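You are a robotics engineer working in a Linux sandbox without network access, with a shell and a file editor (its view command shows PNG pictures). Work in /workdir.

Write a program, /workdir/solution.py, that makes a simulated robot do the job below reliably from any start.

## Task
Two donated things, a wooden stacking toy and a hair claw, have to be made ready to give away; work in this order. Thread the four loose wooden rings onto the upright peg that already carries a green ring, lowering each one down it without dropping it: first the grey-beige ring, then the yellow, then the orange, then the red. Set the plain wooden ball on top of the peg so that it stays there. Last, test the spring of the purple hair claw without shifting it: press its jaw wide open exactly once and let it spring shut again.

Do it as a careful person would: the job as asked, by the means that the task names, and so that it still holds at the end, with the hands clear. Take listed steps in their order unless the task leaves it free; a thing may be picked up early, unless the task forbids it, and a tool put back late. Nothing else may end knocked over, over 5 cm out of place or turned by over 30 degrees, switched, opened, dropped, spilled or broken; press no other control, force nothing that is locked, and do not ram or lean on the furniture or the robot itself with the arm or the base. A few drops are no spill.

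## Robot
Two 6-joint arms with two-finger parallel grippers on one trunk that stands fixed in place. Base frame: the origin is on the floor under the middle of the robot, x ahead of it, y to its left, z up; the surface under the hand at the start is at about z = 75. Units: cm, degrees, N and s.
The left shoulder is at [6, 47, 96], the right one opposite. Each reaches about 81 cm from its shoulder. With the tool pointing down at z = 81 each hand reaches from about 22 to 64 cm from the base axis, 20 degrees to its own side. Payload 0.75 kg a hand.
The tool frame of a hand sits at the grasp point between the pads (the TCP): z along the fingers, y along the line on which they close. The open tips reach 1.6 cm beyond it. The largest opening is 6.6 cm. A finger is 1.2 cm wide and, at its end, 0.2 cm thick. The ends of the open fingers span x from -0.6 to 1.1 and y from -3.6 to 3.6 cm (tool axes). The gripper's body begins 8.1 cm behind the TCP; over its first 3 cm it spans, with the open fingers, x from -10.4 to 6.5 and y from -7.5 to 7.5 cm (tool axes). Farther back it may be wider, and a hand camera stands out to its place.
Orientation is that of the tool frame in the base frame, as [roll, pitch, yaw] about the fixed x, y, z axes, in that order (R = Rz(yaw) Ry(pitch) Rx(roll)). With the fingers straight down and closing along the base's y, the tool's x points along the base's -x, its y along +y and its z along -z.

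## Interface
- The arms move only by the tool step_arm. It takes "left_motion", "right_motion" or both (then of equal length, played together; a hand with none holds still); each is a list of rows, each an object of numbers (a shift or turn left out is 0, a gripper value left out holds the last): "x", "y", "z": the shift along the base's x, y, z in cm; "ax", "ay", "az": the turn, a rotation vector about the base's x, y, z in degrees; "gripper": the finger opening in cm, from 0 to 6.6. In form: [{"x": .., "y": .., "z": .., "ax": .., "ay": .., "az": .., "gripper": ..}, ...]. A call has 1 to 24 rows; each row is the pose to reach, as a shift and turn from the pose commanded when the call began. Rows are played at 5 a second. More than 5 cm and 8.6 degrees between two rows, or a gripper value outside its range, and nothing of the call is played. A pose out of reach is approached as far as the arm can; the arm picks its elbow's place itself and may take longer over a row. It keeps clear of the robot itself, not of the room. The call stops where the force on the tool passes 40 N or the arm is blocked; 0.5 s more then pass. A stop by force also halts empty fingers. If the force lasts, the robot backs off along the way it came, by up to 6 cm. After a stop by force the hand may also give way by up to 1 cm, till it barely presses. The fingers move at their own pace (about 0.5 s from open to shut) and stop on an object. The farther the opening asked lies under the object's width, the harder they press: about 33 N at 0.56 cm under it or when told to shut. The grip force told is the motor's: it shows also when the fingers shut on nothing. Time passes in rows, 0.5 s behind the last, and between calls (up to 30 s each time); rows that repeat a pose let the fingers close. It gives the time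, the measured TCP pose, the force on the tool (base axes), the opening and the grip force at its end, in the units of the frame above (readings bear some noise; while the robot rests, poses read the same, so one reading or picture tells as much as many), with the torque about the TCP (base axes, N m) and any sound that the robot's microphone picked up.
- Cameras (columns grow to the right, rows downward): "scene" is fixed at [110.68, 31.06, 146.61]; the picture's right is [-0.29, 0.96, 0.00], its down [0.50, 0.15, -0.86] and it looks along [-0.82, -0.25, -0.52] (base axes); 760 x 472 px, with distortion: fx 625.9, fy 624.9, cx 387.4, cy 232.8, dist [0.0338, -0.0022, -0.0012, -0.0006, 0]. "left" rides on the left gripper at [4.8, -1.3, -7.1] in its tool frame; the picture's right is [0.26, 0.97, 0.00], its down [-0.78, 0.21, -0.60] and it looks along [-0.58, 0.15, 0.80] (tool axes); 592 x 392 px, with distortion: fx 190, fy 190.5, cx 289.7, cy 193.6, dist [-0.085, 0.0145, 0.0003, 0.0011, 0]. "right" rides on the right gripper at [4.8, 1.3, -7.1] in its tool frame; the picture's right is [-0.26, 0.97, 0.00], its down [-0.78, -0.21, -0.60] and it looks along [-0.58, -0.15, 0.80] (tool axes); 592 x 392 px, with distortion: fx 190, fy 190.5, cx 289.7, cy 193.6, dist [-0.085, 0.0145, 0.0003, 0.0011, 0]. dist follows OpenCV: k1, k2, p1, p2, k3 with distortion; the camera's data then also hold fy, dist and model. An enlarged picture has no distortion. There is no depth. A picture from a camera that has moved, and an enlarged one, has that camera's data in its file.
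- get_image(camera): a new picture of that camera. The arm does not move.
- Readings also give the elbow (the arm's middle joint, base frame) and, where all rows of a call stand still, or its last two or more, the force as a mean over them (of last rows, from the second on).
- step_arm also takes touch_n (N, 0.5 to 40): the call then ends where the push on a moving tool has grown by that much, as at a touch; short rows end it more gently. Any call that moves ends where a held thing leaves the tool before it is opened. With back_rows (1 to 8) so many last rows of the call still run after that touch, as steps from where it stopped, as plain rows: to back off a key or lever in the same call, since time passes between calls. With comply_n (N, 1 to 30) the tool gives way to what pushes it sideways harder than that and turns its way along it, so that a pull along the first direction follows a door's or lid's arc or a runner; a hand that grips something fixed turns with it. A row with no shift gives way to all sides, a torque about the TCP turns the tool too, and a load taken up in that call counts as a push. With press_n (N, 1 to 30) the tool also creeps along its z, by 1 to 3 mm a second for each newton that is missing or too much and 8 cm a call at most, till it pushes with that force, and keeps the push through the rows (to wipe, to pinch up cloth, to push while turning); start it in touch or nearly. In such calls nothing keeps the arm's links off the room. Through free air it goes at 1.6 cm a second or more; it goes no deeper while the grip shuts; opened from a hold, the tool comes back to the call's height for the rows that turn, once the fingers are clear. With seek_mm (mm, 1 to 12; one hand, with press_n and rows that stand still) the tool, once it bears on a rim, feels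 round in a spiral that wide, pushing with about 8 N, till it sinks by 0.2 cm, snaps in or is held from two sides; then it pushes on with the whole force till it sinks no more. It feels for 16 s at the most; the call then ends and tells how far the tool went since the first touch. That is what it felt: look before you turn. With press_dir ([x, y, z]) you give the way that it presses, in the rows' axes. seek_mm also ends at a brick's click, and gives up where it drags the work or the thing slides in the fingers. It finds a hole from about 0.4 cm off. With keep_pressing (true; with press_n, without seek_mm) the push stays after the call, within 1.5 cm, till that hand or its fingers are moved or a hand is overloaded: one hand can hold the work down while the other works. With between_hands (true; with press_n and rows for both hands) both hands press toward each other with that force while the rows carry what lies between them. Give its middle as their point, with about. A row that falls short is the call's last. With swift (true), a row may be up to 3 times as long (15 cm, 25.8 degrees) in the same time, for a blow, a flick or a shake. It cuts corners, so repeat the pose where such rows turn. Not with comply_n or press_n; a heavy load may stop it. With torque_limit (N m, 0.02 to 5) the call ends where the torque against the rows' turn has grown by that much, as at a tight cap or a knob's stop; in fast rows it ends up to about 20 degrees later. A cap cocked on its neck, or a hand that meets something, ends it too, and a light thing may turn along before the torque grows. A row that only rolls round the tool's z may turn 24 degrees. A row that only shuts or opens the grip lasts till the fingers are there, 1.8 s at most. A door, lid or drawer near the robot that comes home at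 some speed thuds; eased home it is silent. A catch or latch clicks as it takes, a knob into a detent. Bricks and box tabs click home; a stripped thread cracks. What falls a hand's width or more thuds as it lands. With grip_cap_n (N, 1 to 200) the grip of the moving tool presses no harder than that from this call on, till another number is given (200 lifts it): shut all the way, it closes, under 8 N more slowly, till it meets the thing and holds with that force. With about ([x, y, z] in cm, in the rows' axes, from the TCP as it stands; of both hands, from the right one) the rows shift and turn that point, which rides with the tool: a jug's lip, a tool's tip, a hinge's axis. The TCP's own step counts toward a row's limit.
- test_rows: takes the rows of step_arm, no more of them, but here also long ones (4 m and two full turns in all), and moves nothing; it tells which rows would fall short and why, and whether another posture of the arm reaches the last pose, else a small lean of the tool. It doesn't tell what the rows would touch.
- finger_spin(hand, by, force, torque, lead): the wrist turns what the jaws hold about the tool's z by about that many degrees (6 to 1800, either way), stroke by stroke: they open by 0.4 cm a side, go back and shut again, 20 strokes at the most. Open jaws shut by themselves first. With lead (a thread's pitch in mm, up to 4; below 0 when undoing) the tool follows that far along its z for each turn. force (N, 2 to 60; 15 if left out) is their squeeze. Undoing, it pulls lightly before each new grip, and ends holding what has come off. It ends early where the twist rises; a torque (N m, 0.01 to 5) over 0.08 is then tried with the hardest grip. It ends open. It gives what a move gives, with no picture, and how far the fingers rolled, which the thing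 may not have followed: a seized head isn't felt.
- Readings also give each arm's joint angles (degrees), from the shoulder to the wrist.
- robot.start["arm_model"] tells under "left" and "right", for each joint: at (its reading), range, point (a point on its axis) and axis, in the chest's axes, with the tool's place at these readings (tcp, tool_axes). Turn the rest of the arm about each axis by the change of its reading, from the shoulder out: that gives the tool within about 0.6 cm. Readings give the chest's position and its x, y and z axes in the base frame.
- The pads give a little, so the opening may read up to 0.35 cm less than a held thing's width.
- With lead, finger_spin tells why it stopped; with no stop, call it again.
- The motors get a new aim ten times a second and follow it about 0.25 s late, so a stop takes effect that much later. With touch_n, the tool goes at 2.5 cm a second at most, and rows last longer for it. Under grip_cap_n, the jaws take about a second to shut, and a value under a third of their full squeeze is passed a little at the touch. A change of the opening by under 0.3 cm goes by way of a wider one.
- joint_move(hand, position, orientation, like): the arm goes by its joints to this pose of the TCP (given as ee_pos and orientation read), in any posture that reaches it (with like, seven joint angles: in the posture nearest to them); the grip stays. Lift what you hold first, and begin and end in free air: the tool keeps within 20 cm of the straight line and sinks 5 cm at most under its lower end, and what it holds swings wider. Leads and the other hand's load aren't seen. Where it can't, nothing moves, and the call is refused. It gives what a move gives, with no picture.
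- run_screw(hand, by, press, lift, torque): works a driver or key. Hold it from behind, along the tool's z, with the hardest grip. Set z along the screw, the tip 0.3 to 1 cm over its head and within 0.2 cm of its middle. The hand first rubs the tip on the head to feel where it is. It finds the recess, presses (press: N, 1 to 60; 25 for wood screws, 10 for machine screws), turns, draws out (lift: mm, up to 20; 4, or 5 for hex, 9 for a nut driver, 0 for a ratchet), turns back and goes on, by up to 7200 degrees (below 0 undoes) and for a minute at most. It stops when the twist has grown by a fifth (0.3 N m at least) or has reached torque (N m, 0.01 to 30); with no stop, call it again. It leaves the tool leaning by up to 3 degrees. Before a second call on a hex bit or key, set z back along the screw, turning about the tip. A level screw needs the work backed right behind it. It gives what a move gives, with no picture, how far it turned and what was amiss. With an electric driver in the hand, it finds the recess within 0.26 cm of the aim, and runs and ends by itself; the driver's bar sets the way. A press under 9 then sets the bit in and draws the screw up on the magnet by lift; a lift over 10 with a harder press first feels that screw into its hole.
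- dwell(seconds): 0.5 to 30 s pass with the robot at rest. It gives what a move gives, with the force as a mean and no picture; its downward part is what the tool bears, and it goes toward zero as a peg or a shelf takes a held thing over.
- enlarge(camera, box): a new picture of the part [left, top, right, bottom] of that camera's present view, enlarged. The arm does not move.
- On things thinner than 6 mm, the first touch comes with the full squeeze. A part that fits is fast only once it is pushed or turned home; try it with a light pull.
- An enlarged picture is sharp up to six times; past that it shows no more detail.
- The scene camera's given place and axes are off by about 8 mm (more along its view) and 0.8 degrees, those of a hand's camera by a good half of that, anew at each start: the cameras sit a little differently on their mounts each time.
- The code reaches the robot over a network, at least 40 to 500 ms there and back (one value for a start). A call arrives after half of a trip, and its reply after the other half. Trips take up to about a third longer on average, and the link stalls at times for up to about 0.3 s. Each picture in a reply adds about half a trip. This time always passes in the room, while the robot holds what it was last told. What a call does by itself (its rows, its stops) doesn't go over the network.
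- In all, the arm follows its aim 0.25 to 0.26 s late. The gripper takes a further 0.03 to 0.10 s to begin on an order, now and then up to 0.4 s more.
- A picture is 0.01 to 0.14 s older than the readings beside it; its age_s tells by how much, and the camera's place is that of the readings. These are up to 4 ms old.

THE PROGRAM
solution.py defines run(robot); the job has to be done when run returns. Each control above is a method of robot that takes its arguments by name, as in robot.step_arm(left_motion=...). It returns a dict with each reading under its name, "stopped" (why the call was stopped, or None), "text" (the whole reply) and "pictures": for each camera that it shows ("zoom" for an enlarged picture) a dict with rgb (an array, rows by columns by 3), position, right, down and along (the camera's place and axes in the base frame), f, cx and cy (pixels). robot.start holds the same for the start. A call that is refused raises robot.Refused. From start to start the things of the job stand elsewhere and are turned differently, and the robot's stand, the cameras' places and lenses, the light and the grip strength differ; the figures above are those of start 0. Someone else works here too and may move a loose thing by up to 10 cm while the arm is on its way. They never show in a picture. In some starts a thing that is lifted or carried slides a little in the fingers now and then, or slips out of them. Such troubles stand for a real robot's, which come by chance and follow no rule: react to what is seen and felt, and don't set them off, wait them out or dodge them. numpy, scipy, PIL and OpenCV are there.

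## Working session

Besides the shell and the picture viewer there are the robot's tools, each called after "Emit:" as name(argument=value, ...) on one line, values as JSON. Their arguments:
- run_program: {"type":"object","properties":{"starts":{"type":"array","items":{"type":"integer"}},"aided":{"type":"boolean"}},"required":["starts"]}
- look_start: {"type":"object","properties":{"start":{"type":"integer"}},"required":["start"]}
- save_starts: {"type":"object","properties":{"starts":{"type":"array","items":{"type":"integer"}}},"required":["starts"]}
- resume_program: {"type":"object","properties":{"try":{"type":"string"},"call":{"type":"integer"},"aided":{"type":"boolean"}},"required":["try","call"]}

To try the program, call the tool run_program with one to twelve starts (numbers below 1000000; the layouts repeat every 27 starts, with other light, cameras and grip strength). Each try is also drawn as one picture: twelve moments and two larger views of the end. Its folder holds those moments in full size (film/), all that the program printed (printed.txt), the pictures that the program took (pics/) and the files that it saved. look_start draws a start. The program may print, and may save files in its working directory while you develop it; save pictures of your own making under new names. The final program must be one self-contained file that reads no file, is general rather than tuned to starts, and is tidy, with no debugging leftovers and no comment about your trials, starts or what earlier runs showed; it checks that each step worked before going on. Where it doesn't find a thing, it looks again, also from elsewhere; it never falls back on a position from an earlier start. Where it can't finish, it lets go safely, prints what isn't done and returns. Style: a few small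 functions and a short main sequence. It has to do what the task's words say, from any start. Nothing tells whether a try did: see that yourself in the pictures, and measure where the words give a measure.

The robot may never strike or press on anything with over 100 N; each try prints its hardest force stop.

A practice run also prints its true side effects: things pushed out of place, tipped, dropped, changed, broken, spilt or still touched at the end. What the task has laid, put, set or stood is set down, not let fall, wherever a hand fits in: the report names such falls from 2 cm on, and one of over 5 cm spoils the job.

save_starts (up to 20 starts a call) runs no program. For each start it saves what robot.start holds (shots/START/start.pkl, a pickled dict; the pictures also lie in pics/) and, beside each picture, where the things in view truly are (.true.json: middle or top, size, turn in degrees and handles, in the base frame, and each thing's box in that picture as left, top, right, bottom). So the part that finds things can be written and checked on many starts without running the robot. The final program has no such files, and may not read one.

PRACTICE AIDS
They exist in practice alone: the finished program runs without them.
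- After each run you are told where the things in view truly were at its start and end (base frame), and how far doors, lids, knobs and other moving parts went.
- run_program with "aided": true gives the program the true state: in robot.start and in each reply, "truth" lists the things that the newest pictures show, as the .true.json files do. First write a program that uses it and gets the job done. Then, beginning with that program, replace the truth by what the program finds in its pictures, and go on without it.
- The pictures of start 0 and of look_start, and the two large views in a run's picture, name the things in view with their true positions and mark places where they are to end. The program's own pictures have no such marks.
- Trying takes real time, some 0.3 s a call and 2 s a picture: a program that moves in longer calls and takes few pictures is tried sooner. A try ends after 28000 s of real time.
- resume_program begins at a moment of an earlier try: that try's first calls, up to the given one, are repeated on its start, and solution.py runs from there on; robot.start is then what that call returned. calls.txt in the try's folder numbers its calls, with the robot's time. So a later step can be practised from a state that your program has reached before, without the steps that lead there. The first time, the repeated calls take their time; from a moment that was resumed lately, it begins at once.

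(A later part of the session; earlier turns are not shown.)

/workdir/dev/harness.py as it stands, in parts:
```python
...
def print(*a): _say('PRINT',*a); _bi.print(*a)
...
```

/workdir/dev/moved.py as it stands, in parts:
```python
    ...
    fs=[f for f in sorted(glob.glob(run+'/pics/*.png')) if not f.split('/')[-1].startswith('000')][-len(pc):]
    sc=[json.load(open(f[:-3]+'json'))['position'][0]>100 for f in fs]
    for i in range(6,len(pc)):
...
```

View /workdir/view/moved.png

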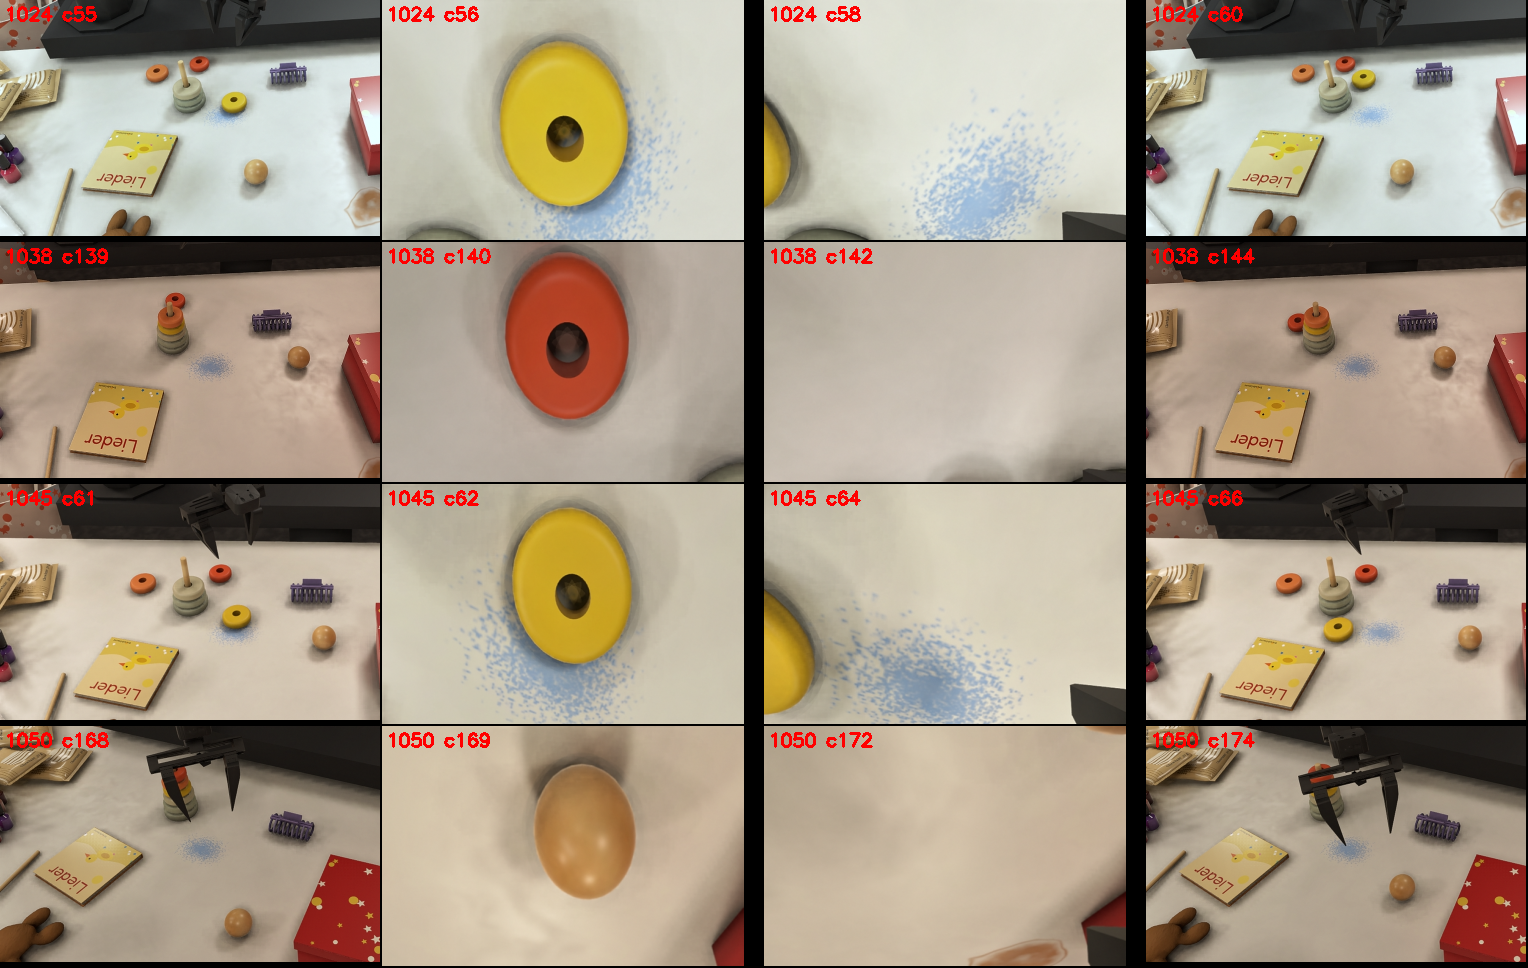

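```bash
cd /workdir && sed -i "s/\['position'\]\[0\]>100/['position'][2]>125/" dev/moved.py && python3 dev/moved.py runs/046_start1028 runs/046_start1033 runs/046_start1035 runs/048_start1046
for d in runs/04[689]_*; do [ -s $d/printed.txt ] && echo $d: $(cat $d/printed.txt); done
python3 - <<'E'
import glob,cv2,numpy as np
ims=[]
for d in sorted(glob.glob('runs/04[89]_*'))[-12:]:
    f=sorted(glob.glob(d+'/film/*'))
    im=cv2.imread(d+'/film.png')[400:600,960:1280]
    g=[x for x in f if x.endswith(('.png','.jpg'))]
    big=cv2.imread(g[11]) if len(g)>=12 else im
    big=cv2.resize(big,(500,312),interpolation=cv2.INTER_AREA); cv2.putText(big,d[-4:],(4,300),0,.7,(0,0,255),2); ims.append(big)
print(g)
cv2.imwrite('view/ends.png',np.vstack([np.hstack(ims[i:i+3]) for i in range(0,12,3)]))
E
cmp solution.py runs/049_start1050/solution.py && echo same; grep -nE 'open\(|pickle|truth|imwrite|sleep' solution.py
```

```text
runs/046_start1028 [19, 22, 24, 26] hand pictures since arrival 3 camera z 84.41
runs/046_start1033 [138, 141, 143, 145] hand pictures since arrival 3 camera z 84.76
runs/046_start1035 [17, 18, 21, 23] hand pictures since arrival 2 camera z 86.86
runs/048_start1046 [177, 178, 181, 183] hand pictures since arrival 2 camera z 86.71
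runs/046_start1024: Trying again: the yellow ring is not where it was.
runs/046_start1028: Trying again: the grey-beige ring is not where it was.
runs/046_start1033: Trying again: the red ring is not where it was. Trying again: the hand is held back.
runs/046_start1035: Trying again: the grey-beige ring is not where it was.
runs/048_start1038: Trying again: the red ring is not where it was.
runs/048_start1045: Trying again: the yellow ring is not where it was.
runs/048_start1046: Trying again: the ball is not where it was.
runs/049_start1050: Trying again: the ball is not where it was.
['runs/049_start1050/film/00_0s.png', 'runs/049_start1050/film/01_20s.png', 'runs/049_start1050/film/02_48s.png', 'runs/049_start1050/film/03_68s.png', 'runs/049_start1050/film/04_95s.png', 'runs/049_start1050/film/05_116s.png', 'runs/049_start1050/film/06_148s.png', 'runs/049_start1050/film/07_177s.png', 'runs/049_start1050/film/08_229s.png', 'runs/049_start1050/film/09_273s.png', 'runs/049_start1050/film/10_342s.png', 'runs/049_start1050/film/11_391s.png']
same
```

View /workdir/view/moved.png

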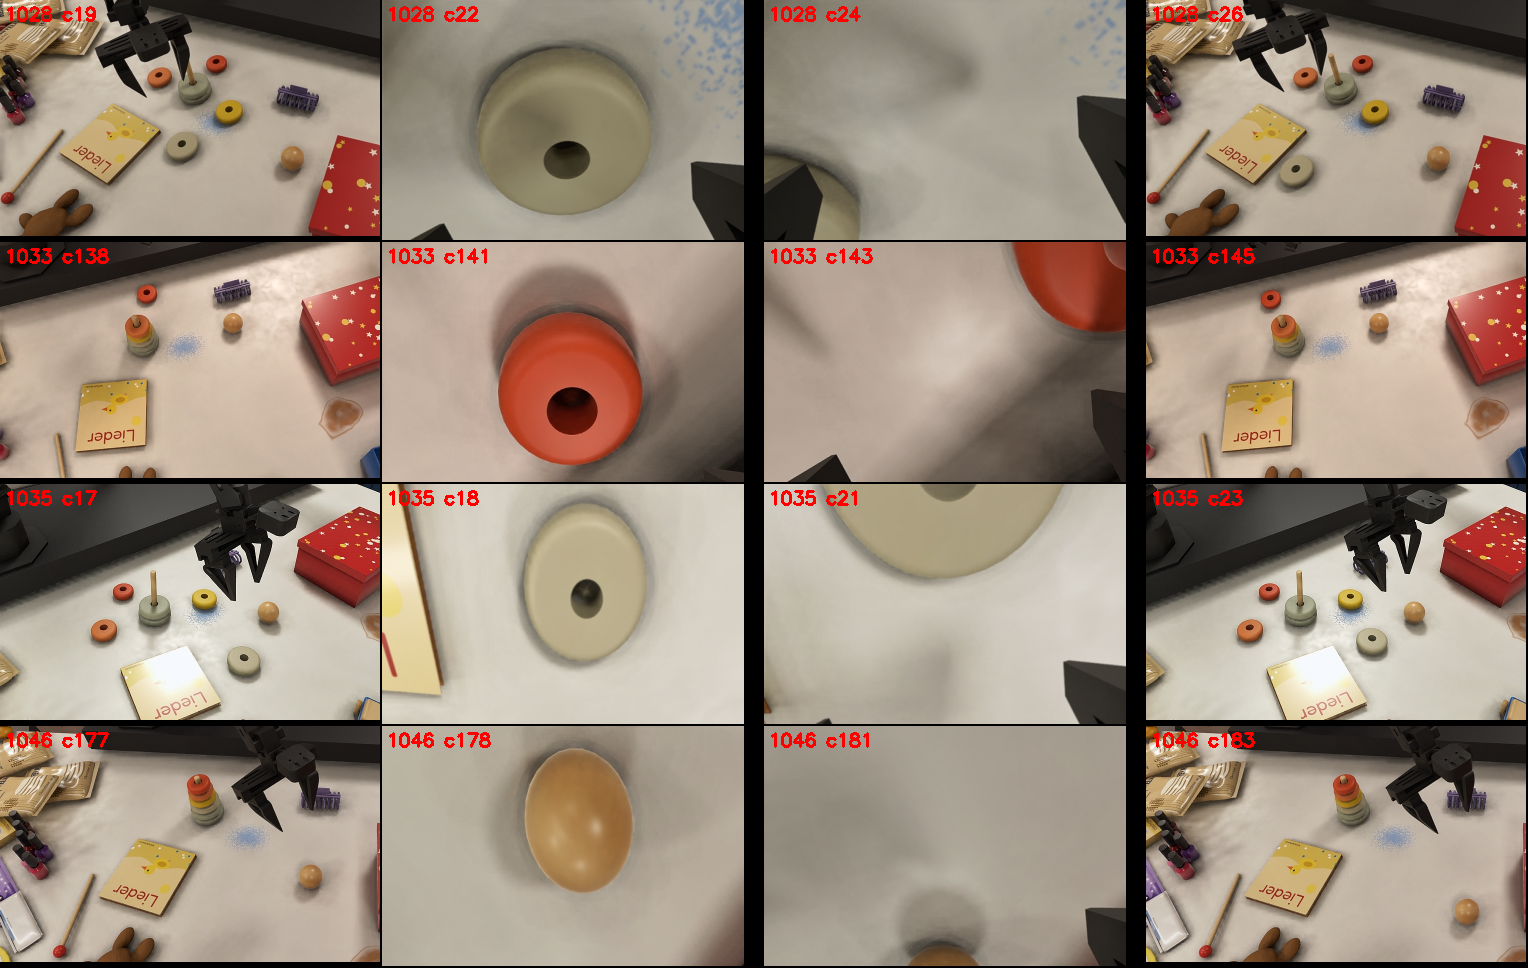

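View /workdir/view/ends.png

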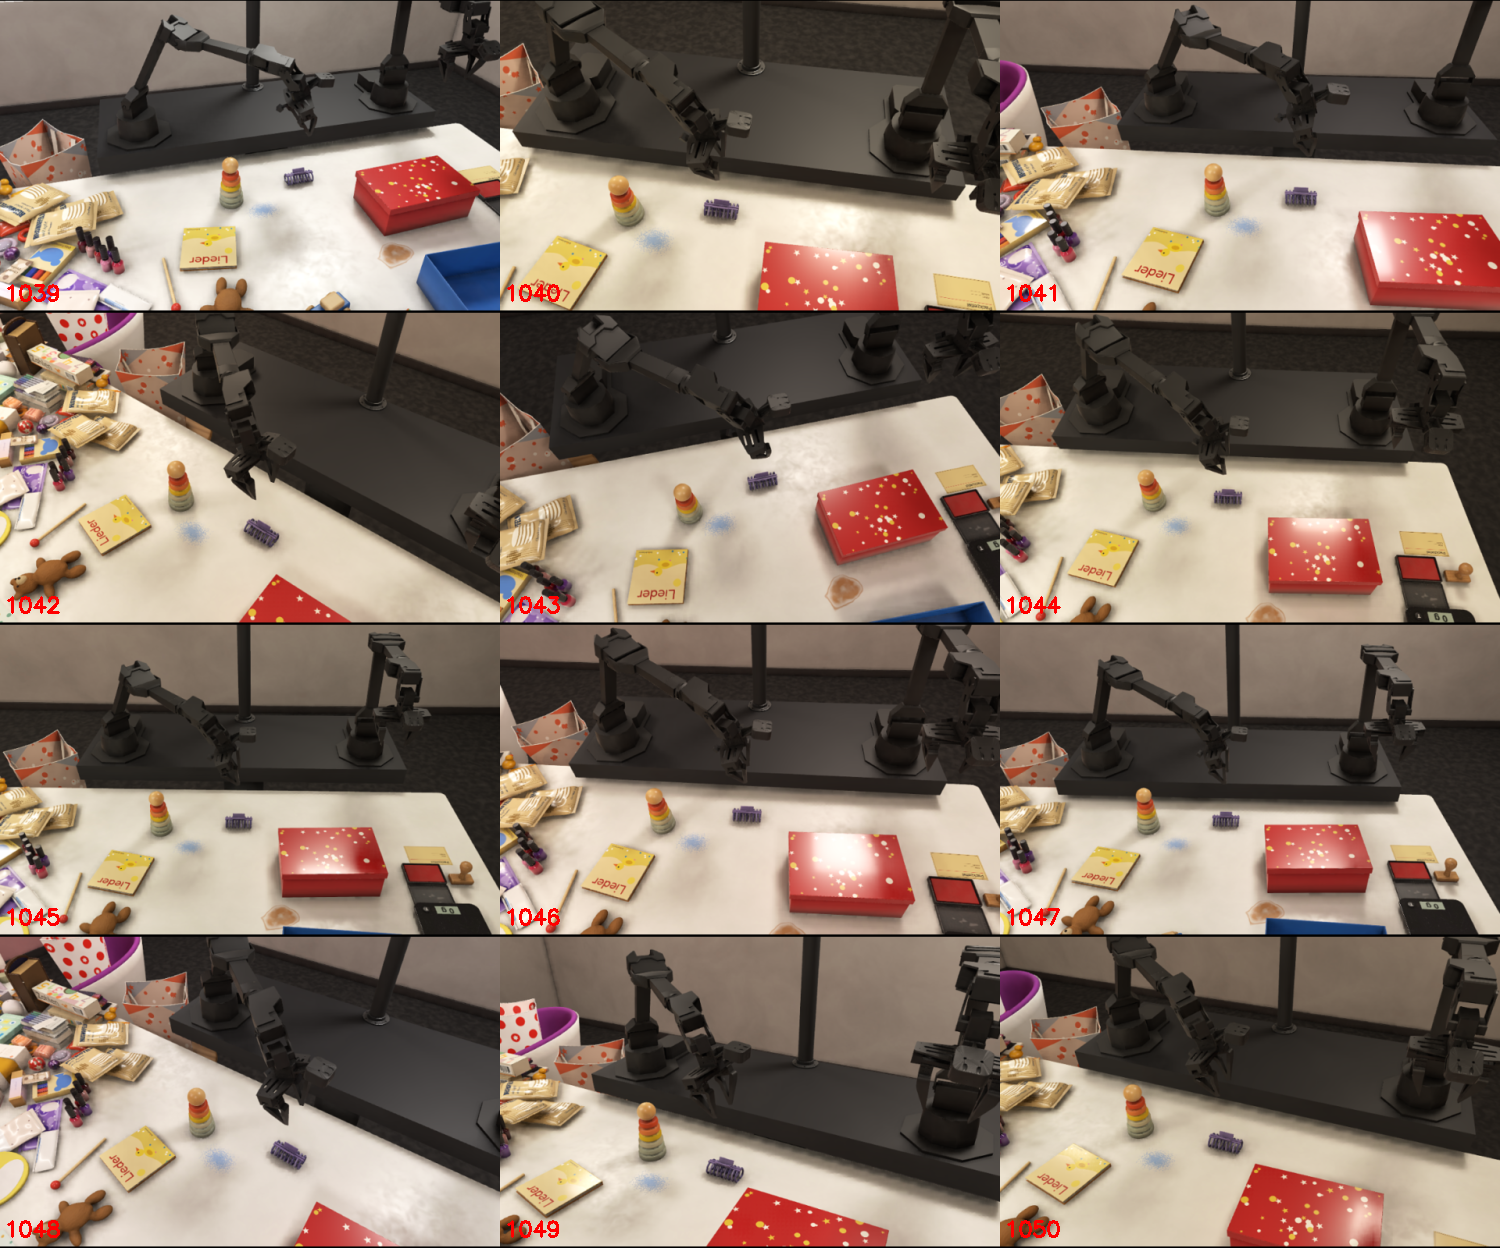

